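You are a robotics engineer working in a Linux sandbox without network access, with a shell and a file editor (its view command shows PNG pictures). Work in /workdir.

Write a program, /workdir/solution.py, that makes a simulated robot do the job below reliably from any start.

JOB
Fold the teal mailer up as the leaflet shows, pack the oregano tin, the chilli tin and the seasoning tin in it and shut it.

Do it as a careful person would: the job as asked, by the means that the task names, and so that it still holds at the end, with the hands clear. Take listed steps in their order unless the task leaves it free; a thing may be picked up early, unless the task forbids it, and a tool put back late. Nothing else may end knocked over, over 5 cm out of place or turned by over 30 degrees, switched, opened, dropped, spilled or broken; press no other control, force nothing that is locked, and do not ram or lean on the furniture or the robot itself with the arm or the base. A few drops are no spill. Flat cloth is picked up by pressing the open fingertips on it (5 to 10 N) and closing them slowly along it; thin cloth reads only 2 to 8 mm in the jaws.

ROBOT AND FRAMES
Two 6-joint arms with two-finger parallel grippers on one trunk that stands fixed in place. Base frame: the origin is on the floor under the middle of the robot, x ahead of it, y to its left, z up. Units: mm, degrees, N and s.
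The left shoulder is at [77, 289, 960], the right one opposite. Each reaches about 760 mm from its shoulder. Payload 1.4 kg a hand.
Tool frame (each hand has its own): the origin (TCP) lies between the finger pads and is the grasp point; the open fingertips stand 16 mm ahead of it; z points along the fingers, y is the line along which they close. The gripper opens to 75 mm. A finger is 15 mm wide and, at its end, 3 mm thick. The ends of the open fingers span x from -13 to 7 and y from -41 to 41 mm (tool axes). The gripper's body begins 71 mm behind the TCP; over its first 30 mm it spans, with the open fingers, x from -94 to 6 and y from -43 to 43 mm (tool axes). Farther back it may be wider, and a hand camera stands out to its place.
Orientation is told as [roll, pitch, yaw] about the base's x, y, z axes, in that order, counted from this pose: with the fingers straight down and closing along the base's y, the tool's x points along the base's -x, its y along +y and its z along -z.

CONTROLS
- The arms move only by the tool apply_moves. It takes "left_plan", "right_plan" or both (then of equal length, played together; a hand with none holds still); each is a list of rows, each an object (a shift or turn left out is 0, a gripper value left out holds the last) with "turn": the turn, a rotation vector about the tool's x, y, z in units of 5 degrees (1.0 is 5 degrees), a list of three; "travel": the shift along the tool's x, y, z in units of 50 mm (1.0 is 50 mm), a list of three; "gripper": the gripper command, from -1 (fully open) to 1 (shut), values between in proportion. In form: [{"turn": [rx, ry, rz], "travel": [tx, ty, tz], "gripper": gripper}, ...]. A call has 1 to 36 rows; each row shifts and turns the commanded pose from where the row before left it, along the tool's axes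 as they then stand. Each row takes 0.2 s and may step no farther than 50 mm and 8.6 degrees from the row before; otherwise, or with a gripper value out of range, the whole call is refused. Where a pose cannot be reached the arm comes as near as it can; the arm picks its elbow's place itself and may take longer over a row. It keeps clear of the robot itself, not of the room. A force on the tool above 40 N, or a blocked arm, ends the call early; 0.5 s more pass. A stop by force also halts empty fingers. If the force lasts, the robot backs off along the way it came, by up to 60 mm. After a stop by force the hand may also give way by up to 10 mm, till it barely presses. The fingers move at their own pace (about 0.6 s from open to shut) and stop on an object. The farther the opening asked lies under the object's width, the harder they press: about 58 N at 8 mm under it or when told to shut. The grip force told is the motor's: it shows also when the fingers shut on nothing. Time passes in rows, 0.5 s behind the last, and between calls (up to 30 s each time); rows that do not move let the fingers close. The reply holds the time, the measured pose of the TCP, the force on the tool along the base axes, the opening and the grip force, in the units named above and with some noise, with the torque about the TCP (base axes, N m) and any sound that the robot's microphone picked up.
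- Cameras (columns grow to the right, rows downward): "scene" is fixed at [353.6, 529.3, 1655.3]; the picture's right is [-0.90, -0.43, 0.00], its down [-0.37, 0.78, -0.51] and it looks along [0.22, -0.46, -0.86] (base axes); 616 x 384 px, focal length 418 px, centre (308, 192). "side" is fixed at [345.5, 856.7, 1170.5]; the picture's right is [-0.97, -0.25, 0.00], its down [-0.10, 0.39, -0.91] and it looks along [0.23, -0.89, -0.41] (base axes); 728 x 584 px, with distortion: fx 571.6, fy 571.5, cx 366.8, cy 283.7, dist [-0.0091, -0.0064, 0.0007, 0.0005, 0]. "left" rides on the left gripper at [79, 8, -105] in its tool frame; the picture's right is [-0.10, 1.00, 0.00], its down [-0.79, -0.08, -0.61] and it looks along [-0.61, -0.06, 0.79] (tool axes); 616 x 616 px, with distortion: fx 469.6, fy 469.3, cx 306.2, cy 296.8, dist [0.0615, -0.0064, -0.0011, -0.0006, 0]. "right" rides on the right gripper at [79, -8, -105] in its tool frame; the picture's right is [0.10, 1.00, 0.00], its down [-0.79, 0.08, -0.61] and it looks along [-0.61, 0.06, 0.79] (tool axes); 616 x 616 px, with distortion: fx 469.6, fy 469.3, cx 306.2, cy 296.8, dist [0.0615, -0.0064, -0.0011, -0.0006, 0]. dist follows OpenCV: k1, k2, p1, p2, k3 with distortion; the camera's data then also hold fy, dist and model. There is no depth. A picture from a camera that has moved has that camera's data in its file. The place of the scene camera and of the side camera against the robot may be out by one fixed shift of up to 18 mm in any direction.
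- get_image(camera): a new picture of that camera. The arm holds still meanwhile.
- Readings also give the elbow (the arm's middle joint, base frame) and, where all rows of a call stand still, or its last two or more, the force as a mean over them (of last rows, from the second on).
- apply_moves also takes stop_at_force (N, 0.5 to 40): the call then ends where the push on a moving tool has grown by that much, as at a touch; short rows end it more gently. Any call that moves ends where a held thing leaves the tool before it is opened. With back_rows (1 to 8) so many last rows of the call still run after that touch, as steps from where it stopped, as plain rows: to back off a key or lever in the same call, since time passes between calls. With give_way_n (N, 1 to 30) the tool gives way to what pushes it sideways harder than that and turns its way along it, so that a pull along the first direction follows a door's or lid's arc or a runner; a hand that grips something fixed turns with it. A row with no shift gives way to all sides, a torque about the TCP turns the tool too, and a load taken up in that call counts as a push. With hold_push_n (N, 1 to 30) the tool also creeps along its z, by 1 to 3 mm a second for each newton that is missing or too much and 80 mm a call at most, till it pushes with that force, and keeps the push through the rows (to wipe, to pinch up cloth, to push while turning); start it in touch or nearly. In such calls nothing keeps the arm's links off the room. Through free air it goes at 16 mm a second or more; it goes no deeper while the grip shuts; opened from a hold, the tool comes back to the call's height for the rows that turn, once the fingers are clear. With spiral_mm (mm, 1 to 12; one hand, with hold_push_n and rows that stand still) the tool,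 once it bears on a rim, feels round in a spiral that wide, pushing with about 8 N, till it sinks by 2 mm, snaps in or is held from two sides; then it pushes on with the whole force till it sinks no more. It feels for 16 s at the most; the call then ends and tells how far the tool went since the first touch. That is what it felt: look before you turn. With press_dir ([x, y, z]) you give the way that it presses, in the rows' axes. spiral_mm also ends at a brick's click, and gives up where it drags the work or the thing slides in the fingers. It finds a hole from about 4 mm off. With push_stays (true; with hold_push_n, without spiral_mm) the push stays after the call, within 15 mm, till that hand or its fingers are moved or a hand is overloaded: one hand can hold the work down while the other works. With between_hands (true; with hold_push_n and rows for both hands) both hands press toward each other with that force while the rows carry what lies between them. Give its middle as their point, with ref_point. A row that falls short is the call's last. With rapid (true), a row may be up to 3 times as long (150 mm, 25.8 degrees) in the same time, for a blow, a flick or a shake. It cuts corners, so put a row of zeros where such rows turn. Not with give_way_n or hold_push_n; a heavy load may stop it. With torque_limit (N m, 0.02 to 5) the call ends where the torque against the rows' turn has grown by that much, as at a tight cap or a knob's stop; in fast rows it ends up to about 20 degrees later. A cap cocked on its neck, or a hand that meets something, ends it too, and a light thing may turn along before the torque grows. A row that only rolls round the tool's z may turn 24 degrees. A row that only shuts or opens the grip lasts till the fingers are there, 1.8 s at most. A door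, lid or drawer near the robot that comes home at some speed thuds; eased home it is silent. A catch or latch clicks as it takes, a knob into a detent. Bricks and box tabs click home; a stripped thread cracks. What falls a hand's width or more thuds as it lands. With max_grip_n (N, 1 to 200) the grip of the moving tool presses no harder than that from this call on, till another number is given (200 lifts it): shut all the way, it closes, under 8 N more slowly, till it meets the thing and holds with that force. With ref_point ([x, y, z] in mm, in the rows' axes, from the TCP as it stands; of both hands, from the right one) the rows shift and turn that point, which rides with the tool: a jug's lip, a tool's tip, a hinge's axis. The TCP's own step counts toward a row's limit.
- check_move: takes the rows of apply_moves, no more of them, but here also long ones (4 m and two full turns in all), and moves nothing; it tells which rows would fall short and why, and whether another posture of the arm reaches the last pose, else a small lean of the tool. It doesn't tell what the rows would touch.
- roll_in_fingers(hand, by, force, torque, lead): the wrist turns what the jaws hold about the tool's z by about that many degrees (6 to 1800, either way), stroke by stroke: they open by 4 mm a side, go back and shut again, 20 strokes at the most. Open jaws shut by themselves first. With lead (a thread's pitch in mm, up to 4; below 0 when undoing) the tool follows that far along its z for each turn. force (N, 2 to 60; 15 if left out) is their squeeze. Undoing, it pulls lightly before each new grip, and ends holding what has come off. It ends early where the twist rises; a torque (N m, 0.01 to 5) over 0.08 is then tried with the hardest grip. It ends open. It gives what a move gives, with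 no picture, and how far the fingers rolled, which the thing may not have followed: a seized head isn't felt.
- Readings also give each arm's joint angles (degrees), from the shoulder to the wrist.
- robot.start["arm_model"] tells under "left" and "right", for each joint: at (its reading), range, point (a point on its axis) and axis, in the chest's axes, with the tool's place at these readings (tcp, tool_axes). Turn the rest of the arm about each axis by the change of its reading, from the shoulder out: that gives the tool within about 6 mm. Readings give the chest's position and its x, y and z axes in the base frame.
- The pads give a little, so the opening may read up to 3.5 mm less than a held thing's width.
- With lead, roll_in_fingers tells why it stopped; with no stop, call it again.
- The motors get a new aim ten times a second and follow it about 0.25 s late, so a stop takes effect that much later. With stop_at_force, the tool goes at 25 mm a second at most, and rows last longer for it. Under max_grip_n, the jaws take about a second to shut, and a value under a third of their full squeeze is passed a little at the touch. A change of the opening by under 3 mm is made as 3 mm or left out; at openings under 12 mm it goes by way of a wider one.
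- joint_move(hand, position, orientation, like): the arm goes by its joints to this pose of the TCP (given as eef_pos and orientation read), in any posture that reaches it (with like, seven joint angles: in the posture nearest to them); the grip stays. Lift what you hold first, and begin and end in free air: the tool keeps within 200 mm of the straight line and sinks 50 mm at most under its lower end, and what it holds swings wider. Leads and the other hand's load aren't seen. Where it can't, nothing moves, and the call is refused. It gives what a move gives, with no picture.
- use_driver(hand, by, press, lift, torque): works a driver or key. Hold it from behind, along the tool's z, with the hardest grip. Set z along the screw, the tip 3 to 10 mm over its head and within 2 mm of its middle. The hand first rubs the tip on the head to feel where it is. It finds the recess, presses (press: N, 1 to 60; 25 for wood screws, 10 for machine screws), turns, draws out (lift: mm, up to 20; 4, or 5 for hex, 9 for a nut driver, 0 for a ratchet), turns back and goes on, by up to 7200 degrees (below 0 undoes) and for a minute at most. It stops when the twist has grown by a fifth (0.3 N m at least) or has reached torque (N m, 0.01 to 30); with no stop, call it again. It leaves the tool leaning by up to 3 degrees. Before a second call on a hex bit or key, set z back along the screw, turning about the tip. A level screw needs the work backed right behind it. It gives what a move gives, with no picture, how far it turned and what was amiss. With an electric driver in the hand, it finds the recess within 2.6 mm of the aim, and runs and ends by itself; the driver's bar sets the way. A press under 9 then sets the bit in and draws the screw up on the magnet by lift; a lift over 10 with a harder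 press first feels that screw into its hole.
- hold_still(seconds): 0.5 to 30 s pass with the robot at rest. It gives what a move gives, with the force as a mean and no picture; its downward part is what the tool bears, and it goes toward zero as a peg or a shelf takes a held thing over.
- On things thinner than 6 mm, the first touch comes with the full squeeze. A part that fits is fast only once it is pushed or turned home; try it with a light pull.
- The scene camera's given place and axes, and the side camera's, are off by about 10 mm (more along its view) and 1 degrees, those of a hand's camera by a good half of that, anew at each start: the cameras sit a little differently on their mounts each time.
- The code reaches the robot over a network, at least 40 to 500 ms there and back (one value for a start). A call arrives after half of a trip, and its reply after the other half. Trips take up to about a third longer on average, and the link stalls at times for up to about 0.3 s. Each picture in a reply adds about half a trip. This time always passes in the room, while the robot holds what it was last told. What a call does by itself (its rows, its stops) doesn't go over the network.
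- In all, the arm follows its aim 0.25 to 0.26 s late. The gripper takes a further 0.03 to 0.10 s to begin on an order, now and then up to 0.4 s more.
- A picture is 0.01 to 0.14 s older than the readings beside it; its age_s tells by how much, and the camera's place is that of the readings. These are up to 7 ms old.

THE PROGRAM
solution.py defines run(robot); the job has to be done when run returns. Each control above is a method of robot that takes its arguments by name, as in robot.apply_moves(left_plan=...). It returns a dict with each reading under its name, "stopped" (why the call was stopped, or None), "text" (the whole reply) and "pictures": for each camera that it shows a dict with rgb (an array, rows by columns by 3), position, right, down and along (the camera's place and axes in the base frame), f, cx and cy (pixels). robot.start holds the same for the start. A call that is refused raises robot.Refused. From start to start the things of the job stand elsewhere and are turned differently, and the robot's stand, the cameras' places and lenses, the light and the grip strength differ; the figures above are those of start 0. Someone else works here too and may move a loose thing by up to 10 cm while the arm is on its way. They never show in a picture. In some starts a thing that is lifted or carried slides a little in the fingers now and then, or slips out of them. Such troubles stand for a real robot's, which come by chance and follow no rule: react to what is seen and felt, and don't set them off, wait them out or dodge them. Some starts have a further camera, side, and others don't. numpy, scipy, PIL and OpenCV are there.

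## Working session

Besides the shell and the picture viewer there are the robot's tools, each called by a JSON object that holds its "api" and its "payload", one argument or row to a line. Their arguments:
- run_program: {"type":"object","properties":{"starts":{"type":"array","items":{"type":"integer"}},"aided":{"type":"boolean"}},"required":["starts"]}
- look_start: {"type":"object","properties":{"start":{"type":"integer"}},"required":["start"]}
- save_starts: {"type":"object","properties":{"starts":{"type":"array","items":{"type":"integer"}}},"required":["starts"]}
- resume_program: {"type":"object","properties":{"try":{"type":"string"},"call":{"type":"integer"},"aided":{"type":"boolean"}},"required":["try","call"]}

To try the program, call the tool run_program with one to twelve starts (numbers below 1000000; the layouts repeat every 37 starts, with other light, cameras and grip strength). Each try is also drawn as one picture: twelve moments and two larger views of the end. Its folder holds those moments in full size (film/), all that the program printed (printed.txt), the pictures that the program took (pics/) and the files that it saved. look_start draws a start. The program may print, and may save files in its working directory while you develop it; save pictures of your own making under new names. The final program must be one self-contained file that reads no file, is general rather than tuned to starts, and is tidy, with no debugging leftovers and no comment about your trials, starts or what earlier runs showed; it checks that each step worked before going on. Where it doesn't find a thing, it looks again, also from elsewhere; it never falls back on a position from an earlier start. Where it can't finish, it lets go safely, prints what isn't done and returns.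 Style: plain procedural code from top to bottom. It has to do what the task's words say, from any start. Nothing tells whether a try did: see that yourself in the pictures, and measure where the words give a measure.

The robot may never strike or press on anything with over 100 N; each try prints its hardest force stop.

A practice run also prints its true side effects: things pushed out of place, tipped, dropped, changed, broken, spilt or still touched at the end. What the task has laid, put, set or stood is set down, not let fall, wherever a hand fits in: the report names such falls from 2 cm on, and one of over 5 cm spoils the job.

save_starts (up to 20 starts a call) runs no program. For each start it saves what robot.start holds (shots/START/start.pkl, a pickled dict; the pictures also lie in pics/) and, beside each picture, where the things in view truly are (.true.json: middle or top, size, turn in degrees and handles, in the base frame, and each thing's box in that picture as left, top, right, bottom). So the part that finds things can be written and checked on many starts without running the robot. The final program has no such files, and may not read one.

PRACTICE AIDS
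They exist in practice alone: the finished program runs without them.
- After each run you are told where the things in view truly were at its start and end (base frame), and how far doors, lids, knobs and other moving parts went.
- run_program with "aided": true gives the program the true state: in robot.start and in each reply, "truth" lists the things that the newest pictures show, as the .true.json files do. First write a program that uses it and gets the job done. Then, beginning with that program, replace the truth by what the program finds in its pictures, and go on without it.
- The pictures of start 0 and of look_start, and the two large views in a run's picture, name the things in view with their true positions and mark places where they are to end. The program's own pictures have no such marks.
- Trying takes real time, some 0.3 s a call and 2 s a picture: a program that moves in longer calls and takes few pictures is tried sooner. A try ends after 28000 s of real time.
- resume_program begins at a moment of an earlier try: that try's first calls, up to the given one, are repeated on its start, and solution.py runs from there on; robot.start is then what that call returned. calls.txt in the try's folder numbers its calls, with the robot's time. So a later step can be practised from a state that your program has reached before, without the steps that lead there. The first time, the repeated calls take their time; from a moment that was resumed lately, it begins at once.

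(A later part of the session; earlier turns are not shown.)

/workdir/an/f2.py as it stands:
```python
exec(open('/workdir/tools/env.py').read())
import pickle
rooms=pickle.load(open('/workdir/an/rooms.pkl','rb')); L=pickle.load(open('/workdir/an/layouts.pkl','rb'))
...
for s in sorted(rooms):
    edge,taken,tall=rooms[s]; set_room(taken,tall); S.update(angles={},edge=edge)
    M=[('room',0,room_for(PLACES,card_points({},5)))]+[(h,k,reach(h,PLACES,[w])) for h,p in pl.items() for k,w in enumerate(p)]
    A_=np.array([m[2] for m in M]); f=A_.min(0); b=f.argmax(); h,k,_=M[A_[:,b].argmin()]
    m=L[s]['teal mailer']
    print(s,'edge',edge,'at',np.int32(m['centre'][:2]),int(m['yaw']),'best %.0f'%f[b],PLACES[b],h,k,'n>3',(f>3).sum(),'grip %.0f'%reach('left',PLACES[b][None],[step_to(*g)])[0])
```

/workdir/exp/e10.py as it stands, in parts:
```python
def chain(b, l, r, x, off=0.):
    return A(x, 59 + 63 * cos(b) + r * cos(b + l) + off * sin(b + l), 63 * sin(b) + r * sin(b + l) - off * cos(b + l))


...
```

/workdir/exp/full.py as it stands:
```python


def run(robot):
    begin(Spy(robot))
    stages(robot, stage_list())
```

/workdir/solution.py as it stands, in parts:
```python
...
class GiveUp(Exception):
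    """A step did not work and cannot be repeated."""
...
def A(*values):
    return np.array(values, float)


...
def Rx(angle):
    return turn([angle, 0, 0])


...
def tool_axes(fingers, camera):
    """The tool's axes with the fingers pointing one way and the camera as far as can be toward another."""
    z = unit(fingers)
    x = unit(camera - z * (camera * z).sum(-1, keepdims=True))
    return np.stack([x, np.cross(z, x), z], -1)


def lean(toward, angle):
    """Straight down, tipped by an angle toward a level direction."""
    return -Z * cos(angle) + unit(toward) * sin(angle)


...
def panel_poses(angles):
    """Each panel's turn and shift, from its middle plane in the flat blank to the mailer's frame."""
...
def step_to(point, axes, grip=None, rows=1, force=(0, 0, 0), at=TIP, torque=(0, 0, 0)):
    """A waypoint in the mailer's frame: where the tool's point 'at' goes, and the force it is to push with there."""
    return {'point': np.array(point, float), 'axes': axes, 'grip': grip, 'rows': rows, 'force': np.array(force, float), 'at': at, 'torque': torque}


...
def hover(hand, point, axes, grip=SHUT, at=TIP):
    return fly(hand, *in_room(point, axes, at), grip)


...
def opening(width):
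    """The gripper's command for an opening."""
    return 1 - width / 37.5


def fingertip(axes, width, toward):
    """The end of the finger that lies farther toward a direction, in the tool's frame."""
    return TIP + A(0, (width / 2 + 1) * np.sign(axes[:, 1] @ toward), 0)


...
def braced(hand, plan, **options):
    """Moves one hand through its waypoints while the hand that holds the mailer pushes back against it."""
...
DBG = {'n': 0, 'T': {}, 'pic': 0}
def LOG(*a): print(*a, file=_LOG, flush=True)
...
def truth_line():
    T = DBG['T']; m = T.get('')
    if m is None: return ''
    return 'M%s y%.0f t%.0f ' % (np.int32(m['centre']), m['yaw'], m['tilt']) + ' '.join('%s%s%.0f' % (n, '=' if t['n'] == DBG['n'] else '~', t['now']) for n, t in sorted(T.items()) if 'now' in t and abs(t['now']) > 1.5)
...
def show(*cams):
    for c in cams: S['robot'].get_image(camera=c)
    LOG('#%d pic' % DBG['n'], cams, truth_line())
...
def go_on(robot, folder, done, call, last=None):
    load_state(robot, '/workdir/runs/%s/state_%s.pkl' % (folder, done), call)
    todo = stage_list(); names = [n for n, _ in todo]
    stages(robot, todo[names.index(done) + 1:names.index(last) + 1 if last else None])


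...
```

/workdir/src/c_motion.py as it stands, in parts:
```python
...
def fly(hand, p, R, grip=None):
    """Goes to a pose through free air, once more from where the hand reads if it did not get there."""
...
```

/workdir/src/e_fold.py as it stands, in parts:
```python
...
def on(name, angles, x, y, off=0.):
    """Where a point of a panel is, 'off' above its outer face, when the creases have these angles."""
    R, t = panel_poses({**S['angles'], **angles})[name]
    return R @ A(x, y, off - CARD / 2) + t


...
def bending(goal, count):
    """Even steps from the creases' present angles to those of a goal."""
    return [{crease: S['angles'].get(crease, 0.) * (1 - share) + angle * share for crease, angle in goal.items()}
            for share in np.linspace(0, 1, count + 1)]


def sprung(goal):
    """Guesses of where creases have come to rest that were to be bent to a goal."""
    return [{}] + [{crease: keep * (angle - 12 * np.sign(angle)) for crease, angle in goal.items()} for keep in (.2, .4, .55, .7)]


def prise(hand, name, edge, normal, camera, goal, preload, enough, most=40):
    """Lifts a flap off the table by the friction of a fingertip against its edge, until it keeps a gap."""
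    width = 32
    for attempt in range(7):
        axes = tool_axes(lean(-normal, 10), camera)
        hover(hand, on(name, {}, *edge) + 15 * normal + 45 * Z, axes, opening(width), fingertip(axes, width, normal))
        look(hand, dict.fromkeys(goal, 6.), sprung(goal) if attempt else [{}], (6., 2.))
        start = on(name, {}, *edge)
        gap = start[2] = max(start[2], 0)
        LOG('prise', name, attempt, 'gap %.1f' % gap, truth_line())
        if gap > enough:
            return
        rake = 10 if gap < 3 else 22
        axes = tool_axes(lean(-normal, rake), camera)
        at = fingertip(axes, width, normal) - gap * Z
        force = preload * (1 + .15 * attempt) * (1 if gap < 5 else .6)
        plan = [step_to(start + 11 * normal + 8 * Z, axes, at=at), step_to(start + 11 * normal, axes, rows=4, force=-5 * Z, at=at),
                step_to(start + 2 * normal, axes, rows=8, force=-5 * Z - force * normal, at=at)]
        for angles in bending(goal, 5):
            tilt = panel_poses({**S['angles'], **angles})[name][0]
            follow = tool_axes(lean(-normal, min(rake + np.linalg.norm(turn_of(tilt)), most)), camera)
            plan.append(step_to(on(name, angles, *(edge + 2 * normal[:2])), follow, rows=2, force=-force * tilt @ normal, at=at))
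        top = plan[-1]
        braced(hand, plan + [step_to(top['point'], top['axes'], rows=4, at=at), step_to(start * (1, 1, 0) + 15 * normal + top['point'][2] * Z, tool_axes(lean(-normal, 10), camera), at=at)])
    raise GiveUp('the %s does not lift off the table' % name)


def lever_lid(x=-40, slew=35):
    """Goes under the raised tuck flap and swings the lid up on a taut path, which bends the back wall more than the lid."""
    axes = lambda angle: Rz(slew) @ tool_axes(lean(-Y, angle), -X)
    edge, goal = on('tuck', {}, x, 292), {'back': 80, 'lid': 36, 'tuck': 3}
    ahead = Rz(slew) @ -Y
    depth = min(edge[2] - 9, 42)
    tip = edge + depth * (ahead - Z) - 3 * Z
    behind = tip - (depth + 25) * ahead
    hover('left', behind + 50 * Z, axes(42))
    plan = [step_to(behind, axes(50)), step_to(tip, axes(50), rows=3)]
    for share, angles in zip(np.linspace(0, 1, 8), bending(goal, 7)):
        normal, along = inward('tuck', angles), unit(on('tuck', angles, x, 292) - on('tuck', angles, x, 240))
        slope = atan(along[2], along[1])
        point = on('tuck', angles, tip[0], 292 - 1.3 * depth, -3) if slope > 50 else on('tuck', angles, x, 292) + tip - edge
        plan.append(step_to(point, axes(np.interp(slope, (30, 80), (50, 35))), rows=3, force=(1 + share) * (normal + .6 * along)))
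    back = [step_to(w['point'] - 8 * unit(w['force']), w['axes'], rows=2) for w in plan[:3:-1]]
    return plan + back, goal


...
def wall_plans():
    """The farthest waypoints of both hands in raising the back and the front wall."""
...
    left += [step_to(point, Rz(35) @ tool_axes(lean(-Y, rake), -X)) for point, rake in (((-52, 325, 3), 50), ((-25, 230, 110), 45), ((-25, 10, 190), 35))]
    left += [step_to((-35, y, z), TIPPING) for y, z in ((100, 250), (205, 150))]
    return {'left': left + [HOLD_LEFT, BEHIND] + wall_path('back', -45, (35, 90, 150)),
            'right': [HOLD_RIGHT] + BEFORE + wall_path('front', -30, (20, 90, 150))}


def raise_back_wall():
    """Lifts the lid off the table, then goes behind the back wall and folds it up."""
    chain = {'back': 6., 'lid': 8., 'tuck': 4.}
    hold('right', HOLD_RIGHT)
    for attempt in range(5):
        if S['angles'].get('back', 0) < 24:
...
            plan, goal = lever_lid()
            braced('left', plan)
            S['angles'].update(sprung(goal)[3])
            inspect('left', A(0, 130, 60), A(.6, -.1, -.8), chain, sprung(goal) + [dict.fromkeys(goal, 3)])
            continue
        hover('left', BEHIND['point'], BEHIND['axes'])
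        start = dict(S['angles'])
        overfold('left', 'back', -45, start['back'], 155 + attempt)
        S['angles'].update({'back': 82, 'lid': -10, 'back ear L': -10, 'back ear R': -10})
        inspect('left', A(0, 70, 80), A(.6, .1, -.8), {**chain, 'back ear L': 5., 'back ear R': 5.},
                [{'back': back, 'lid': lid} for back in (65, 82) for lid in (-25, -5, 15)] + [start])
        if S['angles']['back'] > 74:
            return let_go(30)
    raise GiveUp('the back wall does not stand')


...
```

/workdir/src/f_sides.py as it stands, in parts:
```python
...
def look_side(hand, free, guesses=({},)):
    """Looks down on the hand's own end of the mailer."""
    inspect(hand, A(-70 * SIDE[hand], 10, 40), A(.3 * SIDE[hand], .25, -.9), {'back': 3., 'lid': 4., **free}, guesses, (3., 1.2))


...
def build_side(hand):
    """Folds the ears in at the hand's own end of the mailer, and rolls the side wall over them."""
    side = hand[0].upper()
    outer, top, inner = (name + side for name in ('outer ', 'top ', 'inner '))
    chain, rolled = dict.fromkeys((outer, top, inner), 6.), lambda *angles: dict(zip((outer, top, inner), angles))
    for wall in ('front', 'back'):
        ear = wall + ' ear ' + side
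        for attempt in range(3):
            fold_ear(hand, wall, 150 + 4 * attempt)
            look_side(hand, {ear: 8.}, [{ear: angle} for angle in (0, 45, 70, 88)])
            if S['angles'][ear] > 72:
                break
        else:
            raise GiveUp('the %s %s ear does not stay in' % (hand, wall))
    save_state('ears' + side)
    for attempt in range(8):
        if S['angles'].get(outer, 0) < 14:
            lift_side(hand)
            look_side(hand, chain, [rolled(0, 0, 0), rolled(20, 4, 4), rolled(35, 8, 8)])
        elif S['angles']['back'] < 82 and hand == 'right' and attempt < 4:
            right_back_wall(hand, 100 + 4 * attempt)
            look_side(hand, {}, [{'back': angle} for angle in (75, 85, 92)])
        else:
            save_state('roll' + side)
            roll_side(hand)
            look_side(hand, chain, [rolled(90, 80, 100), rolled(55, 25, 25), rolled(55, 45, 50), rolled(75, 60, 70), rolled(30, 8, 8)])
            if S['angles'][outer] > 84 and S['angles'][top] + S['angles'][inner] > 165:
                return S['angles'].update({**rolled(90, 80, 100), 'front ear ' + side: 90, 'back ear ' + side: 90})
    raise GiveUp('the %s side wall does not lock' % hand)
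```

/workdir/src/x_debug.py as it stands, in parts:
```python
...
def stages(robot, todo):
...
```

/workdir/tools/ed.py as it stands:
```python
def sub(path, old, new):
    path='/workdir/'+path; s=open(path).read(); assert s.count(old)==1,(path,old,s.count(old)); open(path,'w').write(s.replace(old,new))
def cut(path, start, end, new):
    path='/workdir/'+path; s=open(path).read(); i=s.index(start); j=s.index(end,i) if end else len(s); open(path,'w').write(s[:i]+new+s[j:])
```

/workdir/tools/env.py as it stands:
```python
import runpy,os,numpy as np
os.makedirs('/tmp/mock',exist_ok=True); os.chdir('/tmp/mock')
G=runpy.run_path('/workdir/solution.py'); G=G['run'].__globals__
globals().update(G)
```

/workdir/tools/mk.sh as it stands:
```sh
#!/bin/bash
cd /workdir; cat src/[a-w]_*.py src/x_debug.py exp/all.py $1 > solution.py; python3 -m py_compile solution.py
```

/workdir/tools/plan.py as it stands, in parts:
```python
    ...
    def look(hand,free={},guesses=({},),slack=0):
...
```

```bash
cd /workdir && cat > /tmp/p1.py <<'EOF'
exec(open('/workdir/tools/ed.py').read())
cut('src/e_fold.py', "def prise(", "def lever_lid", '''def chain(back, lid, tuck):
    return {'back': back, 'lid': lid, 'tuck': tuck}


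def catching_path(force):
    """The way of an open finger that lifts the flat tuck flap by friction against its edge, and leaves it a little raised."""
    axes = lambda angles: tool_axes(lean(-Y, 10 + sum(angles.values())), -X)
    step = lambda angles, off, rows, force: step_to(on('tuck', angles, -35, 292) + off, axes(angles), opening(32), rows, force, fingertip(axes({}), 32, Y))
    flat, top, rest = chain(0, 0, 0), chain(3.5, 3.5, 1), chain(2, .8, 0)
    return [step(flat, off, rows, push) for off, rows, push in (((0, 11, 8), 1, 0 * Z), (11 * Y, 4, -5 * Z), (2 * Y, 8, -5 * Z - force * Y), (2 * Y, 2, -force * Y))] \\
        + [step(top, 2 * Y, 4, -force * Y), step(rest, 2 * Y, 4, -force * Y), step(rest, 3 * Y, 5, 0 * Z), step(rest, 15 * Y, 2, 0 * Z)]


def scooping_path(goal):
    """The way of an open finger that goes under the tuck flap's edge and lifts it till the creases take a set."""
    axes, edge = Rx(-45) @ tool_axes(lean(X, 28), -X), on('tuck', {}, -35, 292)
    depth, down = min(edge[2], 16), -3 * Z * (edge[2] < 18)
    step = lambda point, rows, force=(0, 0, 0): step_to(point - depth * (Y + Z), axes, opening(32), rows, force, fingertip(axes, 32, Y) + 5 * X)
    path = [step(edge + (0, depth + 12, 25), 1), step(edge + (depth + 12) * Y, 4, down), step(edge, 6, down - 2.5 * Y)]
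    for angles in bending(goal, 6)[1:]:
        path.append(step(on('tuck', angles, -35, 292), 2, panel_poses(angles)['tuck'][0] @ (0, -2.5, 1.5)))
    rest = on('tuck', sprung(goal)[3], -35, 292)
    return path + [step(rest, 5), step(rest + (depth + 15) * Y, 3)]


def prise():
    """Lifts the lid with its tuck flap off the table, until a hand can go under it."""
    goal, above = chain(3, 1, 0), catching_path(0)[0]
    for attempt in range(8):
        hover('left', above['point'] + (0, 4, 37 + on('tuck', {}, 0, 292)[2]), above['axes'], above['grip'], above['at'])
        look('left', dict.fromkeys(goal, 6.), sprung(goal) + [chain(0, 0, 0)], (6., 2.))
        gap = on('tuck', {}, -35, 292)[2]
        LOG('prise', attempt, 'gap %.1f' % gap, truth_line())
        if gap > 30:
            return
        if gap < 4:
            braced('left', catching_path(7 + .7 * attempt))
        else:
            goal = chain(17 + attempt * 1.5, 17 + attempt * 1.5, 5)
            path = scooping_path(goal)
            hover('left', path[0]['point'], path[0]['axes'], path[0]['grip'], path[0]['at'])
            braced('left', path[:3]); show('side')
            braced('left', path[3:-2]); show('side')
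            braced('left', path[-2:])
    raise GiveUp('the lid does not lift off the table')


''')
sub('src/e_fold.py', "{'back': 80, 'lid': 36, 'tuck': 3}", "chain(80, 36, 3)")
sub('src/e_fold.py', """    left = [step_to((-35, y, z), tool_axes(lean(-Y, rake), -X)) for y, z, rake in ((307, 0, 10), (307, 70, 10), (303, 0, 27), (268, 93, 27))]
""", """    left = catching_path(0)[::4] + scooping_path(chain(22, 22, 5))[1::7] + [step_to((-35, 290, 90), tool_axes(lean(-Y, 10), -X))]
""")
sub('src/e_fold.py', """    chain = {'back': 6., 'lid': 8., 'tuck': 4.}
    hold""", """    free = chain(6., 8., 4.)
    hold""")
sub('src/e_fold.py', "            prise('left', 'tuck', A(-35, 292), Y, -X, {'back': 7, 'lid': 22, 'tuck': 4}, 7, 30, 27)\n", "            prise()\n")
sub('src/e_fold.py', "A(.6, -.1, -.8), chain, ", "A(.6, -.1, -.8), free, ")
sub('src/e_fold.py', "{**chain, 'back ear L'", "{**free, 'back ear L'")
sub('src/f_sides.py', "    chain, rolled = ", "    free, rolled = ")
sub('src/f_sides.py', "look_side(hand, chain, [rolled(0", "look_side(hand, free, [rolled(0")
sub('src/f_sides.py', "look_side(hand, chain, [rolled(90", "look_side(hand, free, [rolled(90")
EOF
python3 /tmp/p1.py && cat > exp/e32.py <<'EOF'


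def run(robot):
    go_on(robot, '050_start12', 'layout', 94)
EOF
tools/mk.sh exp/e32.py; cp solution.py /tmp/s.py; tools/mk.sh exp/full.py; OMP_NUM_THREADS=1 python3 tools/plan.py 12 | grep -v '^=\|14.[0-9] \|1[5-8].[0-9] \|12.0$'; cp /tmp/s.py solution.py
```

```text
#### 12 edge 242 start [395.  60. -11.]
calls 260
```

{"api": "resume_program", "payload": {
  "try": "050_start12",
  "call": 94,
  "aided": true
}}

```text
start 12: the program ran to its end; ended at 349 s after 27 calls; force stops 0; side effects: gift is still touched; picture: runs/052_start12/film.png
truly, at the start (base frame, mm): teal mailer middle [379.0, 58.0, 741.0], turned -66.0 degrees; oregano tin middle [316.0, -319.0, 753.0], turned -66.0 degrees; teal mailer inside top [383.0, 60.0, 743.0], turned -66.0 degrees; chilli tin middle [390.0, -296.0, 753.0], turned -83.0 degrees; seasoning tin middle [465.0, -273.0, 753.0], turned -69.0 degrees; teal mailer front wall middle [297.0, 21.0, 741.0], turned to 0.0 degrees (shut 90.0, open 0.0); teal mailer left front ear middle [248.0, 132.0, 741.0], turned to -0.0 degrees (shut 90.0, open 0.0); teal mailer left outer wall middle [326.0, 177.0, 741.0], turned to -0.0 degrees (shut 90.0, open 0.0); teal mailer right front ear middle [348.0, -89.0, 741.0], turned to -0.0 degrees (shut 90.0, open 0.0); teal mailer left wall top middle [312.0, 209.0, 741.0], turned to 0.0 degrees (shut 90.0, open 0.0); narrow packing tray middle [390.0, -296.0, 745.0], turned -73.0 degrees; teal mailer right outer wall middle [433.0, -60.0, 741.0], turned to -0.0 degrees (shut 90.0, open 0.0); teal mailer back wall middle [462.0, 96.0, 741.0], turned to -0.0 degrees (shut 90.0, open 0.0); teal mailer left inner wall middle [297.0, 240.0, 741.0], turned to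 0.0 degrees (shut 90.0, open 0.0); teal mailer left back ear middle [411.0, 206.0, 741.0], turned to 0.0 degrees (shut 90.0, open 0.0); teal mailer right wall top middle [447.0, -92.0, 741.0], turned to 0.0 degrees (shut 90.0, open 0.0)
truly, at the end (base frame, mm): teal mailer middle [417.0, 44.0, 741.0], turned -17.0 degrees; oregano tin middle [316.0, -319.0, 753.0], turned -66.0 degrees; teal mailer inside top [418.0, 48.0, 743.0], turned -17.0 degrees; chilli tin middle [390.0, -296.0, 753.0], turned -83.0 degrees; seasoning tin middle [465.0, -273.0, 753.0], turned -69.0 degrees; teal mailer tuck flap middle [493.0, 298.0, 742.0], turned to 0.6 degrees (shut 90.0, open 0.0); teal mailer front wall middle [390.0, -42.0, 742.0], turned to 0.0 degrees (shut 90.0, open 0.0); teal mailer left front ear middle [275.0, -6.0, 742.0], turned to 0.0 degrees (shut 90.0, open 0.0); teal mailer left outer wall middle [292.0, 82.0, 742.0], turned to 0.0 degrees (shut 90.0, open 0.0); teal mailer lid middle [469.0, 216.0, 742.0], turned to 0.1 degrees (shut 90.0, open 0.0); teal mailer back wall middle [443.0, 131.0, 741.0], turned to -0.0 degrees (shut 90.0, open 0.0); teal mailer left wall top middle [259.0, 92.0, 742.0], turned to -0.0 degrees (shut 90.0, open 0.0); teal mailer left lid wing middle [363.0, 249.0, 742.0], turned to 0.0 degrees (shut 90.0, open 0.0); teal mailer left back ear middle [326.0, 165.0, 742.0], turned to 0.0 degrees (shut 90.0, open 0.0); teal mailer right front ear middle [507.0, -76.0, 742.0], turned to 0.0 degrees (shut 90.0, open 0.0); teal mailer right outer wall middle [541.0, 7.0, 742.0], turned to 0.0 degrees (shut 90.0, open 0.0)
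truly, parts that move: teal mailer front wall turns from 90 (shut) to 0 (open) degrees: 0 at the start, 0 to 0 on the way, 0 at the end; teal mailer left front ear turns from 90 (shut) to 0 (open) degrees: -0 at the start, -0 to -0 on the way, 0 at the end; teal mailer left outer wall turns from 90 (shut) to 0 (open) degrees: -0 at the start, -0 to -0 on the way, 0 at the end; teal mailer right front ear turns from 90 (shut) to 0 (open) degrees: -0 at the start, -0 to -0 on the way, 0 at the end; teal mailer left wall top turns from 90 (shut) to 0 (open) degrees: 0 at the start, 0 to 0 on the way, -0 at the end; teal mailer right outer wall turns from 90 (shut) to 0 (open) degrees: -0 at the start, -0 to -0 on the way, 0 at the end; teal mailer back wall turns from 90 (shut) to 0 (open) degrees: -0 at the start, -0 to -0 on the way, -0 at the end; teal mailer left inner wall turns from 90 (shut) to 0 (open) degrees: 0 at the start, 0 to 0 on the way, 0 at the end
FAILED back GiveUp('the lid does not lift off the table') | M[417  44 741] y-17 t0
```

```bash
cd /workdir && cat > tools/l.sh <<'EOF'
#!/bin/bash
# usage: l.sh RUN [from-stage] [to-stage] -- log without moves ; L=1 keeps the moves
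d=$(ls -d /workdir/runs/$1* | head -1); a=${2:+/===== $2\$/}; b=${3:+/===== $3\$/}
sed -n "${a:-1},${b:-\$}p" $d/log.txt | if [ -n "$L" ]; then grep -v 'STATE'; else grep -v '^#[0-9]* t[0-9]\|   aim\| pic \|STATE\|   fly.* lack [0-2] '; fi | sed 's/ sd \[[^]]*\]//; s/  */ /g' | cut -c1-${W:-200}
EOF
chmod +x tools/l.sh; tools/l.sh 052
```

```text
===== back
#98 look 97/108 moved [-3.2 4.5 -0.3] back=0(0.6) lid=0(0.9) tuck=-0(1.8) | M[417 44 741] y-17 t0 
prise 0 gap 0.1 M[417 44 741] y-17 t0 
#101 look 92/104 moved [-0.3 -1.3 -0.2] back=0(0.6) lid=0(0.9) tuck=-0(1.7) | M[417 44 741] y-17 t0 
prise 1 gap 1.0 M[417 44 741] y-17 t0 
#104 look 96/107 moved [ 0. -0.4 -0. ] back=0(0.6) lid=0(0.9) tuck=-0(1.7) | M[417 44 741] y-17 t0 
prise 2 gap 1.0 M[417 44 741] y-17 t0 
#107 look 93/106 moved [ 0.2 0.4 -0.1] back=0(0.6) lid=0(0.9) tuck=-0(1.6) | M[417 44 741] y-17 t0 
prise 3 gap 1.5 M[417 44 741] y-17 t0 
#110 look 95/105 moved [-0.4 -0.3 0. ] back=0(0.6) lid=0(1.0) tuck=-0(1.7) | M[417 44 741] y-17 t0 
prise 4 gap 0.8 M[417 44 741] y-17 t0 
#113 look 95/108 moved [0. 0.3 0. ] back=0(0.6) lid=0(0.9) tuck=-0(1.7) | M[417 44 741] y-17 t0 
prise 5 gap 0.9 M[417 44 741] y-17 t0 
#116 look 94/107 moved [ 0.2 0.1 -0. ] back=0(0.6) lid=0(0.9) tuck=-0(1.7) | M[417 44 741] y-17 t0 
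prise 6 gap 0.9 M[417 44 741] y-17 t0 
#119 look 94/107 moved [-0.4 -0.2 0. ] back=0(0.6) lid=0(0.9) tuck=-0(1.6) | M[417 44 741] y-17 t0 
prise 7 gap 0.9 M[417 44 741] y-17 t0 
FAILED back GiveUp('the lid does not lift off the table')
```

```bash
cd /workdir && cat > /tmp/p1.py <<'EOF'
exec(open('/workdir/tools/ed.py').read())
cut('src/e_fold.py', "def catching_path(", "def lever_lid", '''def prising_path(goal, force):
    """The way of an open finger that lifts the tuck flap by its edge: from under it or, where it lies flat, by friction."""
    edge = on('tuck', {}, -35, 292)
    depth = 0 if edge[2] < 4 else min(edge[2], 16)
    start, down = edge * (1, 1, depth > 0), -5 * Z * (edge[2] < 18)

    def step(point, rows, push=(0, 0, 0), tilt=0.):
        axes = Rx(-45 if depth else -min(10 + tilt, 50)) @ tool_axes(lean(X, 28), -X)
        return step_to(point - depth * (Y + Z), axes, opening(32), rows, push, fingertip(axes, 32, Y) + 5 * X)

    force = 2.5 if depth else force
    path = [step(start + (0, depth + 11, z), rows, push) for z, rows, push in ((45, 1, 0 * Z), (8, 1, 0 * Z), (0, 4, down))] + [step(start, 8, down - force * Y)]
    for angles in bending(goal, 8):
        tilt = sum(angles.values())
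        path.append(step(on('tuck', angles, -35, 292) + start - edge, 2, Rx(tilt) @ (0, -force, tilt / 30), tilt))
    return path + [step(path[-1]['point'], 4, tilt=tilt), step(path[-1]['point'] + (depth + 30) * Y, 3, tilt=tilt)]


def prise():
    """Lifts the lid with its tuck flap off the table, until it stays so high that a hand can go under it."""
    goal = chain(18, 17, 5)
    for attempt in range(8):
        w = prising_path(goal, 0)[0]
        hover('left', w['point'], w['axes'], w['grip'], w['at'])
        look('left', chain(6., 6., 4.), sprung(goal) + [chain(0, 0, 0)], (6., 2.))
        LOG('prise', attempt, 'gap %.1f' % on('tuck', {}, -35, 292)[2], truth_line())
        if on('tuck', {}, -35, 292)[2] > 30:
            return
        goal = chain(18 + attempt, 17 + attempt, 5)
        braced('left', prising_path(goal, 8 + attempt % 3))
    raise GiveUp('the lid does not lift off the table')


''')
sub('src/e_fold.py', """    left = catching_path(0)[::4] + scooping_path(chain(22, 22, 5))[1::7] + [step_to((-35, 290, 90), tool_axes(lean(-Y, 10), -X))]
""", """    left = prising_path(chain(20, 19, 5), 0)[::4]
""")
EOF
python3 /tmp/p1.py && cat > exp/e32.py <<'EOF'


def run(robot):
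    global braced
    whole = braced
    def stepwise(hand, plan, **o):
        if __import__('inspect').stack()[1].function != 'prise': return whole(hand, plan, **o)
        DBG['at'] = plan[0]['at']
        for w in plan:
            whole(hand, [w], **o); LOG('   aim', w['point'], w['force'], {k: v['now'] for k, v in DBG['T'].items() if k in ('back', 'lid', 'tuck')})
        del DBG['at']; DBG['k'] = DBG.get('k', 0) + 1
        if DBG['k'] > 2: raise GiveUp('x')
    braced = stepwise
    go_on(robot, '050_start12', 'layout', 94)
EOF
tools/mk.sh exp/e32.py; cp solution.py /tmp/s.py; tools/mk.sh exp/full.py; OMP_NUM_THREADS=1 python3 tools/plan.py 12 | grep -v '^=\|14.[0-9] \|1[5-8].[0-9] \|12.0$'; cp /tmp/s.py solution.py
```

```text
#### 12 edge 242 start [395.  60. -11.]
calls 257
```

{"api": "resume_program", "payload": {
  "try": "050_start12",
  "call": 94,
  "aided": true
}}

```text
start 12: the program ran to its end; ended at 346 s after 54 calls; force stops 1, the hardest at 40 N; side effects: gift is still touched; gift flap is still touched; picture: runs/053_start12/film.png
truly, at the start (base frame, mm): teal mailer middle [379.0, 58.0, 741.0], turned -66.0 degrees; oregano tin middle [316.0, -319.0, 753.0], turned -66.0 degrees; teal mailer inside top [383.0, 60.0, 743.0], turned -66.0 degrees; chilli tin middle [390.0, -296.0, 753.0], turned -83.0 degrees; seasoning tin middle [465.0, -273.0, 753.0], turned -69.0 degrees; teal mailer front wall middle [297.0, 21.0, 741.0], turned to 0.0 degrees (shut 90.0, open 0.0); teal mailer left front ear middle [248.0, 132.0, 741.0], turned to -0.0 degrees (shut 90.0, open 0.0); teal mailer left outer wall middle [326.0, 177.0, 741.0], turned to -0.0 degrees (shut 90.0, open 0.0); teal mailer right front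 ear middle [348.0, -89.0, 741.0], turned to -0.0 degrees (shut 90.0, open 0.0); teal mailer left wall top middle [312.0, 209.0, 741.0], turned to 0.0 degrees (shut 90.0, open 0.0); narrow packing tray middle [390.0, -296.0, 745.0], turned -73.0 degrees; teal mailer right outer wall middle [433.0, -60.0, 741.0], turned to -0.0 degrees (shut 90.0, open 0.0); teal mailer back wall middle [462.0, 96.0, 741.0], turned to -0.0 degrees (shut 90.0, open 0.0); teal mailer left inner wall middle [297.0, 240.0, 741.0], turned to 0.0 degrees (shut 90.0, open 0.0); teal mailer left back ear middle [411.0, 206.0, 741.0], turned to 0.0 degrees (shut 90.0, open 0.0); teal mailer right wall top middle [447.0, -92.0, 741.0], turned to 0.0 degrees (shut 90.0, open 0.0)
truly, at the end (base frame, mm): teal mailer middle [417.0, 44.0, 741.0], turned -17.0 degrees; oregano tin middle [316.0, -319.0, 753.0], turned -66.0 degrees; teal mailer inside top [418.0, 48.0, 743.0], turned -17.0 degrees; chilli tin middle [390.0, -296.0, 753.0], turned -83.0 degrees; seasoning tin middle [465.0, -273.0, 753.0], turned -69.0 degrees; teal mailer tuck flap middle [488.0, 276.0, 830.0], turned to 3.0 degrees (shut 90.0, open 0.0); teal mailer front wall middle [391.0, -42.0, 742.0], turned to 0.1 degrees (shut 90.0, open 0.0); teal mailer left front ear middle [275.0, -6.0, 742.0], turned to 0.0 degrees (shut 90.0, open 0.0); teal mailer left outer wall middle [293.0, 82.0, 742.0], turned to 0.0 degrees (shut 90.0, open 0.0); teal mailer lid middle [467.0, 206.0, 785.0], turned to 18.0 degrees (shut 90.0, open 0.0); teal mailer back wall middle [443.0, 130.0, 749.0], turned to 13.0 degrees (shut 90.0, open 0.0); teal mailer left wall top middle [259.0, 92.0, 742.0], turned to -0.0 degrees (shut 90.0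, open 0.0); teal mailer left lid wing middle [361.0, 239.0, 785.0], turned to -0.0 degrees (shut 90.0, open 0.0); teal mailer left back ear middle [327.0, 164.0, 748.0], turned to 0.0 degrees (shut 90.0, open 0.0); teal mailer right front ear middle [507.0, -77.0, 742.0], turned to 0.0 degrees (shut 90.0, open 0.0); teal mailer left inner wall middle [226.0, 102.0, 742.0], turned to 0.0 degrees (shut 90.0, open 0.0)
truly, parts that move: teal mailer front wall turns from 90 (shut) to 0 (open) degrees: 0 at the start, 0 to 0.1 on the way, 0.1 at the end; teal mailer left front ear turns from 90 (shut) to 0 (open) degrees: -0 at the start, -0 to -0 on the way, 0 at the end; teal mailer left outer wall turns from 90 (shut) to 0 (open) degrees: -0 at the start, -0 to -0 on the way, 0 at the end; teal mailer right front ear turns from 90 (shut) to 0 (open) degrees: -0 at the start, -0 to -0 on the way, 0 at the end; teal mailer left wall top turns from 90 (shut) to 0 (open) degrees: 0 at the start, 0 to 0 on the way, -0 at the end; teal mailer right outer wall turns from 90 (shut) to 0 (open) degrees: -0 at the start, -0 to -0 on the way, 0 at the end; teal mailer back wall turns from 90 (shut) to 0 (open) degrees: -0 at the start, -0 to 18.1 on the way, 13 at the end; teal mailer left inner wall turns from 90 (shut) to 0 (open) degrees: 0 at the start, 0 to 0 on the way, 0 at the end
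FAILED back GiveUp('x') | M[417  44 741] y-17 t0 back=13 lid=18 tuck=3
```

```bash
cd /workdir && L=1 tools/l.sh 053 | sed 's/ R\[.*|/ |/; s/M\[.*t0//' | paste -s -d'  \n' | head -0; L=1 tools/l.sh 053 | sed 's/ R\[.*|.*//; s/M\[.*t0//' | awk '/^ aim/{printf "%s\n",$0;next}{printf "%s ",$0} /look|prise|=====/{print ""}' | head -50; tools/l.sh 053 | tail -30
```

```text
===== back 
 fly right size 45 lack 0 ends [ 5.5 59.3] ['hover', 'hold', 'raise_back_wall'] #95 t267 #96 t270 #97 t274 L[-32.5 286.9 53. ] F[-5. -4. 1.] w32 |   #98 look 97/109 moved [-4. 3.8 -0.2] back=0(0.6) lid=0(0.9) tuck=-0(1.6) |   
prise 0 gap 0.9   
#99 t276 L[-35.2 304.1 47.4] F[ 5. 1. -1.] w32  aim [-35. 303. 45.] [0. 0. 0.] {'back': 0.0, 'lid': -0.0, 'tuck': 0.0}
#100 t277 L[-35.6 304.4 11. ] F[0. 0. 2.] w32  aim [-35. 303. 8.] [0. 0. 0.] {'back': 0.0, 'lid': -0.0, 'tuck': 0.0}
#101 t279 L[-42.8 300. -0.5] F[-1. 0. 6.] w32  aim [-35. 303. 0.] [-0. -0. -5.] {'back': 0.0, 'lid': -0.0, 'tuck': 0.0}
#102 t281 L[-44. 287.9 -1.2] F[1. 9. 4.] w32  aim [-35. 292. 0.] [-0. -8. -5.] {'back': -0.0, 'lid': 0.0, 'tuck': -0.0}
#103 t282 L[-42.8 288.4 -0.2] F[-2. 8. 2.] w33  aim [-35. 292. 0.] [ 0. -8. 0.] {'back': 0.0, 'lid': 0.0, 'tuck': -0.0}
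#104 t284 L[-44.2 287.8 9.9] F[-3. 3. 2.] w33  aim [-35. 291.5 15.9] [ 0. -8. -0.5] {'back': 1.3, 'lid': 1.6, 'tuck': -0.0}
#105 t285 L[-44. 286.4 25.2] F[-2. 3. 1.] w33  aim [-35. 289.8 31.8] [ 0. -7.9 -1.1] {'back': 3.1, 'lid': 4.0, 'tuck': 0.5}
#106 t286 L[-44.2 283.9 43.3] F[ 0. 6. -0.] w33  aim [-35. 286.9 47.5] [ 0. -7.9 -1.6] {'back': 5.2, 'lid': 6.7, 'tuck': 2.0}
#107 t287 L[-44.3 280.3 58.8] F[-2. 3. -0.] w32  aim [-35. 282.9 62.9] [ 0. -7.7 -2.1] {'back': 7.0, 'lid': 9.2, 'tuck': 3.2}
#108 t289 L[-44.5 275.4 73.5] F[-4. 1. 2.] w32  aim [-35. 277.8 78. ] [ 0. -7.6 -2.6] {'back': 8.8, 'lid': 11.6, 'tuck': 4.4}
#109 t290 L[-44.2 269.9 87.5] F[-4. 1. 2.] w32  aim [-35. 271.6 92.6] [ 0. -7.4 -3.1] {'back': 10.6, 'lid': 13.9, 'tuck': 5.5}
#110 t291 L[-44. 262.9 101.1] F[-5. 0. 2.] w32  aim [-35. 264.4 106.8] [ 0. -7.2 -3.6] {'back': 11.5, 'lid': 17.6, 'tuck': 6.2}
#111 t293 L[-43.4 255.5 112.4] F[ 4. 10. 2.] w32  aim [-35. 256.1 120.3] [ 0. -7. -4.1] {'back': 10.1, 'lid': 23.8, 'tuck': 6.4}
#112 t294 L[-43. 259.1 112.2] F[1. 2. 1.] w32  aim [-35. 256.1 120.3] [0. 0. 0.] {'back': -0.0, 'lid': 4.8, 'tuck': 0.4}
#113 t296 L[-36.5 283.6 122.7] F[-6. -7. 1.] w32  aim [-35. 286.1 120.3] [0. 0. 0.] {'back': -0.0, 'lid': 4.9, 'tuck': 0.4}
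#114 t299 L[-30.9 284.8 49. ] F[ 5. 3. -1.] w32 |  lid=5  #115 look 97/110 moved [ 0.9 -0.9 -0.4] back=0(0.6) lid=5(0.9) tuck=1(1.3) |  lid=5 
prise 1 gap 15.5  lid=5 
#116 t302 L[-34.7 300.6 47.3] F[-2. -5. 1.] w32  aim [-35. 302.4 45. ] [0. 0. 0.] {'back': -0.0, 'lid': 4.9, 'tuck': 0.4}
#117 t303 L[-32.5 301.1 10.9] F[-3. -2. 3.] w32  aim [-35. 302.4 8. ] [0. 0. 0.] {'back': -0.0, 'lid': 4.9, 'tuck': 0.4}
#118 t305 L[-35.6 301.2 0.5] F[-1. -1. 5.] w32  aim [-35. 302.4 0. ] [-0. -0. -5.] {'back': -0.0, 'lid': 4.9, 'tuck': 0.4}
#119 t307 L[-34.6 287.8 0.6] F[-1. 7. 5.] w32  aim [-35. 276. 0.] [-0. -2.5 -5. ] {'back': -0.0, 'lid': 4.9, 'tuck': 0.4}
#120 t309 L[-34.7 273. 5.1] F[-2. -1. 2.] w32  aim [-35. 276. 0.] [ 0. -2.5 -0.1] {'back': 0.0, 'lid': 7.4, 'tuck': 0.4}
#121 t310 L[-34.6 271.4 12.9] F[ 1. 2. -1.] w32  aim [-35. 274.5 14.9] [ 0. -2.5 -0.1] {'back': 0.8, 'lid': 8.9, 'tuck': 0.4}
#122 t311 L[-34.3 269.1 26.6] F[ 1. 3. -1.] w32  aim [-35. 271.9 29.7] [ 0. -2.5 -0.2] {'back': 2.4, 'lid': 11.2, 'tuck': 0.4}
#123 t312 L[-34.8 265.2 41.8] F[ 0. 2. -1.] w32  aim [-35. 268.4 44.3] [ 0. -2.6 -0.2] {'back': 4.5, 'lid': 13.3, 'tuck': 1.1}
#124 t314 L[-34.8 260.7 56. ] F[-0. 2. -2.] w32  aim [-35. 263.9 58.5] [ 0. -2.6 -0.3] {'back': 6.4, 'lid': 15.5, 'tuck': 1.8}
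#125 t315 L[-34.8 255. 69.5] F[ 1. 4. -1.] w32  aim [-35. 258.5 72.4] [ 0. -2.6 -0.4] {'back': 8.4, 'lid': 17.6, 'tuck': 2.4}
#126 t316 L[-35. 248.7 83.4] F[ 3. 4. -1.] w32  aim [-35. 252.1 86. ] [ 0. -2.7 -0.4] {'back': 10.7, 'lid': 19.3, 'tuck': 2.9}
#127 t317 L[-34.9 240.5 97.6] F[ 2. 5. -1.] w32  aim [-35. 244.8 99. ] [ 0. -2.7 -0.5] {'back': 13.0, 'lid': 21.6, 'tuck': 3.3}
#128 t319 L[-34.8 232.1 109.9] F[ 2. 4. -1.] w32  aim [-35. 236.7 111.5] [ 0. -2.8 -0.6] {'back': 15.1, 'lid': 23.6, 'tuck': 3.7}
#129 t320 L[-32.9 226.5 95.2] F[ 4. 5. -1.] w32  aim [-35. 221.3 96. ] [0. 0. 0.] {'back': 13.1, 'lid': 24.1, 'tuck': 4.8}
#130 t322 L[-36.2 266.7 94.8] F[-4. -7. 0.] w32  aim [-35. 266.7 96. ] [0. 0. 0.] {'back': 10.3, 'lid': 18.8, 'tuck': 3.9}
#131 t323 L[-31.9 290.7 60.1] F[-4. -8. 2.] w32 |  lid=6  #132 look 136/189 moved [1.6 1.1 0.2] back=0(0.7) lid=6(1.0) tuck=2(1.2) |  lid=6 
prise 2 gap 19.6  lid=6 
#133 t325 L[-35.8 300.1 49.3] F[-1. -2. -0.] w32  aim [-35. 302.1 48.6] [0. 0. 0.] {'back': -0.0, 'lid': 6.3, 'tuck': 1.1}
#134 t327 L[-34.1 300.8 13.7] F[-3. -3. 1.] w32  aim [-35. 302.1 11.6] [0. 0. 0.] {'back': -0.0, 'lid': 6.3, 'tuck': 1.1}
#135 t328 L[-35.1 300.6 5.6] F[0. 1. 1.] w32  aim [-35. 302.1 3.6] [-0. -0. -0.] {'back': -0.0, 'lid': 6.3, 'tuck': 1.1}
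#136 t331 L[-39. 265. 2.4] F[ 5. 7. -3.] w32  aim [-35. 275.1 3.6] [-0. -2.5 -0. ] {'back': 0.1, 'lid': 7.8, 'tuck': 1.1}
#137 t332 L[-39.5 264. 2.2] F[ 2. 2. -1.] w32  aim [-35. 275.1 3.6] [ 0. -2.5 -0.1] {'back': 0.2, 'lid': 7.9, 'tuck': 1.1}
#138 t333 L[-39.6 259.5 16. ] F[ 0. 1. -0.] w32  aim [-35. 273.2 18.9] [ 0. -2.5 -0.1] {'back': 2.3, 'lid': 10.1, 'tuck': 1.1}
#139 t335 L[-39.3 256.2 30.8] F[ 2. 3. -3.] w32  aim [-35. 270.3 33.9] [ 0. -2.6 -0.2] {'back': 4.5, 'lid': 12.0, 'tuck': 1.1}
#140 t336 L[-39.5 252.6 46.7] F[ 1. 1. -2.] w32  aim [-35. 266.4 48.7] [ 0. -2.6 -0.2] {'back': 6.6, 'lid': 14.5, 'tuck': 1.1}
#141 t337 L[-39.9 247.9 61.2] F[ 3. 4. -2.] w32  aim [-35. 261.4 63.2] [ 0. -2.6 -0.3] {'back': 8.8, 'lid': 16.3, 'tuck': 1.4}
#142 t338 L[-40.1 242. 74.2] F[ 3. 3. -2.] w32  aim [-35. 255.5 77.3] [ 0. -2.7 -0.4] {'back': 10.8, 'lid': 18.3, 'tuck': 2.0}
#143 t340 L[-40.2 235.5 87.8] F[ 2. 2. -1.] w32  aim [-35. 248.6 91. ] [ 0. -2.7 -0.5] {'back': 12.8, 'lid': 20.3, 'tuck': 2.5}
#144 t341 L[-40. 227.8 100.7] F[ 5. 7. -3.] w32  aim [-35. 240.8 104.1] [ 0. -2.8 -0.6] {'back': 15.2, 'lid': 22.0, 'tuck': 3.0}
#145 t342 L[-41. 220.3 111.8] F[-0. 0. -2.] w32  aim [-35. 232.1 116.6] [ 0. -2.8 -0.7] {'back': 18.1, 'lid': 22.9, 'tuck': 3.0}
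===== back
#98 look 97/109 moved [-4. 3.8 -0.2] back=0(0.6) lid=0(0.9) tuck=-0(1.6) | M[417 44 741] y-17 t0 
prise 0 gap 0.9 M[417 44 741] y-17 t0 
#115 look 97/110 moved [ 0.9 -0.9 -0.4] back=0(0.6) lid=5(0.9) tuck=1(1.3) | M[417 44 741] y-17 t0 lid=5
prise 1 gap 15.5 M[417 44 741] y-17 t0 lid=5
#132 look 136/189 moved [1.6 1.1 0.2] back=0(0.7) lid=6(1.0) tuck=2(1.2) | M[417 44 741] y-17 t0 lid=6
prise 2 gap 19.6 M[417 44 741] y-17 t0 lid=6
FAILED back GiveUp('x')
```

```bash
cd /workdir && grep -n -i "stop" runs/053_start12/log.txt | cut -c1-330; cat > /tmp/p1.py <<'EOF'
exec(open('/workdir/tools/ed.py').read())
cut('src/e_fold.py', "def prising_path(", "def lever_lid", '''def prising_path(goal, force):
    """The way of an open finger that lifts the tuck flap by its edge: from under it or, where it lies flat, by friction."""
    edge = on('tuck', {}, -35, 292)
    depth = 0 if edge[2] < 4 else min(edge[2] - 1, 16)
    start, down, force = (edge, -1.5 * Z * (edge[2] < 12), 2.5) if depth else (edge * (1, 1, 0), -5 * Z, force)

    def step(point, rows, push=(0, 0, 0), tilt=0.):
        axes = Rx(-45 if depth else -min(10 + tilt, 50)) @ tool_axes(lean(X, 28), -X)
        return step_to(point - depth * (Y + Z), axes, opening(32), rows, push, fingertip(axes, 32, Y) + 5 * X)

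    path = [step(start + (0, depth + 11, z), rows, push) for z, rows, push in ((45, 1, 0 * Z), (8, 1, 0 * Z), (0, 4, down))] + [step(start, 8, down - force * Y)]
    for angles in bending(goal, 8):
        top, tilt = on('tuck', angles, -35, 292) + start - edge, sum(angles.values())
        path.append(step(top, 2, Rx(tilt) @ (0, -force, tilt / 30), tilt))
    if depth:
        top = on('tuck', sprung(goal)[3], -35, 292)
    return path + [step(top, 5, tilt=tilt), step(top + (2 * depth + 25) * Y, 3, tilt=tilt)]


def prise():
    """Lifts the lid with its tuck flap off the table, until it stays so high that a hand can go under it."""
    goal = chain(19, 18, 5)
    for attempt in range(8):
        w = prising_path(goal, 0)[0]
        hover('left', w['point'], w['axes'], w['grip'], w['at'])
        look('left', chain(6., 6., 4.), sprung(goal) + [chain(0, 0, 0)], (6., 2.))
        gap = on('tuck', {}, -35, 292)[2]
        LOG('prise', attempt, 'gap %.1f' % gap, truth_line())
        if gap > 30:
            return
        goal = chain(19, 18, 5) if gap < 4 else chain(30 + attempt, 27 + attempt, 4)
        braced('left', prising_path(goal, 8 + attempt % 3))
    raise GiveUp('the lid does not lift off the table')


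''')
sub('src/e_fold.py', """    left = prising_path(chain(20, 19, 5), 0)[::4]
""", """    left = prising_path(chain(30, 27, 4), 0)[::4]
""")
EOF
python3 /tmp/p1.py && cat > exp/e32.py <<'EOF'


def run(robot):
    go_on(robot, '050_start12', 'layout', 94)
EOF
tools/mk.sh exp/full.py; OMP_NUM_THREADS=1 python3 tools/plan.py 12 | grep -v '^=\|14.[0-9] \|1[5-8].[0-9] \|12.0$'; tools/mk.sh exp/e32.py; python3 an/f2.py | awk '$9<10' | cut -c1-100
```

```text
34:#112 t294 L[-43.  259.1 112.2] F[1. 2. 1.] w32 R[-32.5 -11.2  15.1] F[ 1.  0. -0.] w0 | M[417  45 742] y-17 t0 lid=5 stopped in row 4 (right hand): the force on the tool passed its limit at 40 N (the readings are from after the stop); the commanded pose is now the measured one
#### 12 edge 242 start [395.  60. -11.]
calls 257Traceback (most recent call last):
  File "/workdir/an/f2.py", line 4, in <module>
    S['angles']={}; pl=wall_plans(); g=gripping_pose('left','front')
                                       ^^^^^^^^^^^^^
NameError: name 'gripping_pose' is not defined. Did you mean: 'gripping_path'?
```

```bash
cd /workdir && sed -i "s/g=gripping_pose('left','front')/g=gripping_path('left','front')/; s/\[step_to(\*g)\]/g/" an/f2.py && python3 an/f2.py | awk '$9+0<10' | cut -c1-100; grep '^#1\(0[0-9]\|1[0-9]\) t' runs/053_start12/log.txt | sed 's/L\[.*w3[23] //' | cut -c1-100; grep -n "^11[0-4]\|^ *11[0-4]" runs/053_start12/calls.txt | cut -c1-300
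```

```text
10 edge 237.0 at [346 259] -97 best 9 [410. 240.   3.] right 6 n>3 3 grip 2
18 edge 150 at [355 300] -74 best 8 [380. 225.  -4.] left 4 n>3 8 grip -13
34 edge 177.0 at [375 304] -106 best 5 [410. 240.   3.] right 2 n>3 3 grip 2
#100 t277 R[-36.3 -18.2   6. ] F[-0. -2. 19.] w0 | M[417  44 741] y-17 t0  
#101 t279 R[-36.3 -18.2   6. ] F[ 0.  0. 18.] w0 | M[417  44 741] y-17 t0  
#102 t281 R[-34.7 -15.7   7.6] F[ -3. -10.  21.] w0 | M[417  44 741] y-17 t0  
#103 t282 R[-34.6 -15.4   7.9] F[-1. -8. 21.] w0 | M[417  44 741] y-17 t0  
#104 t284 R[-34.6 -15.5   7.9] F[-1. -8. 21.] w0 | M[417  44 741] y-17 t0 lid=2 
#105 t285 R[-34.7 -15.3   8. ] F[-2. -8. 20.] w0 | M[417  44 741] y-17 t0 back=3 lid=4 
#106 t286 R[-34.7 -15.3   8. ] F[-0. -9. 20.] w0 | M[417  44 741] y-17 t0 back=5 lid=7 tuck=2 
#107 t287 R[-34.7 -15.4   8. ] F[ 0. -8. 19.] w0 | M[417  44 741] y-17 t0 back=7 lid=9 tuck=3 
#108 t289 R[-34.9 -15.5   7.8] F[-1. -9. 21.] w0 | M[417  44 741] y-17 t0 back=9 lid=12 tuck=4 
#109 t290 R[-34.7 -15.3   8. ] F[ 1. -8. 19.] w0 | M[417  44 741] y-17 t0 back=11 lid=14 tuck=6 
#110 t291 R[-34.5 -15.4   8. ] F[ 1. -6. 21.] w0 | M[417  44 741] y-17 t0 back=12 lid=18 tuck=6 
#111 t293 R[-34.7 -15.7   7.7] F[-1. -6. 19.] w0 | M[417  44 741] y-17 t0 back=10 lid=24 tuck=6 
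#112 t294 R[-32.5 -11.2  15.1] F[ 1.  0. -0.] w0 | M[417  45 742] y-17 t0 lid=5 stopped in row 4 (ri
#113 t296 R[-39.3 -17.8   4.9] F[ 0. -2. 22.] w0 | M[417  44 741] y-17 t0 lid=5 
#114 t299 | M[417  44 741] y-17 t0 lid=5 
#116 t302 R[-39.5 -16.8   5.4] F[-0. -1. 20.] w0 | M[417  44 741] y-17 t0 lid=5 
#117 t303 R[-39.5 -16.8   5.4] F[ 0. -2. 20.] w0 | M[417  44 741] y-17 t0 lid=5 
#118 t305 R[-39.5 -16.8   5.4] F[ 1. -1. 18.] w0 | M[417  44 741] y-17 t0 lid=5 
#119 t307 R[-38.1 -14.8   6.7] F[ 1. -3. 20.] w0 | M[417  44 741] y-17 t0 lid=5 
110:110 291.3 s apply_moves
111:111 292.6 s apply_moves
112:112 294.2 s apply_moves
113:113 296.3 s apply_moves
114:114 299.0 s apply_moves
```

```bash
cd /workdir && cat > /tmp/p1.py <<'EOF'
exec(open('/workdir/tools/ed.py').read())
cut('src/e_fold.py', "    for angles in bending(goal, 8):\n        top", "def prise(", '''    stages = bending(goal, 8)
    for angles in stages + ([sprung(goal)[3]] if depth else stages[6:1:-2]):
        point, tilt = on('tuck', angles, -35, 292) + start - edge, sum(angles.values())
        path.append(step(point, 2, Rx(tilt) @ (0, -force, tilt / 30), tilt))
    return path + [step(point, 4, tilt=tilt), step(point + (2 * depth + 25) * Y, 3, tilt=tilt)]


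''')
EOF
python3 /tmp/p1.py && tools/mk.sh exp/e32.py
```

```text
(no output)
```

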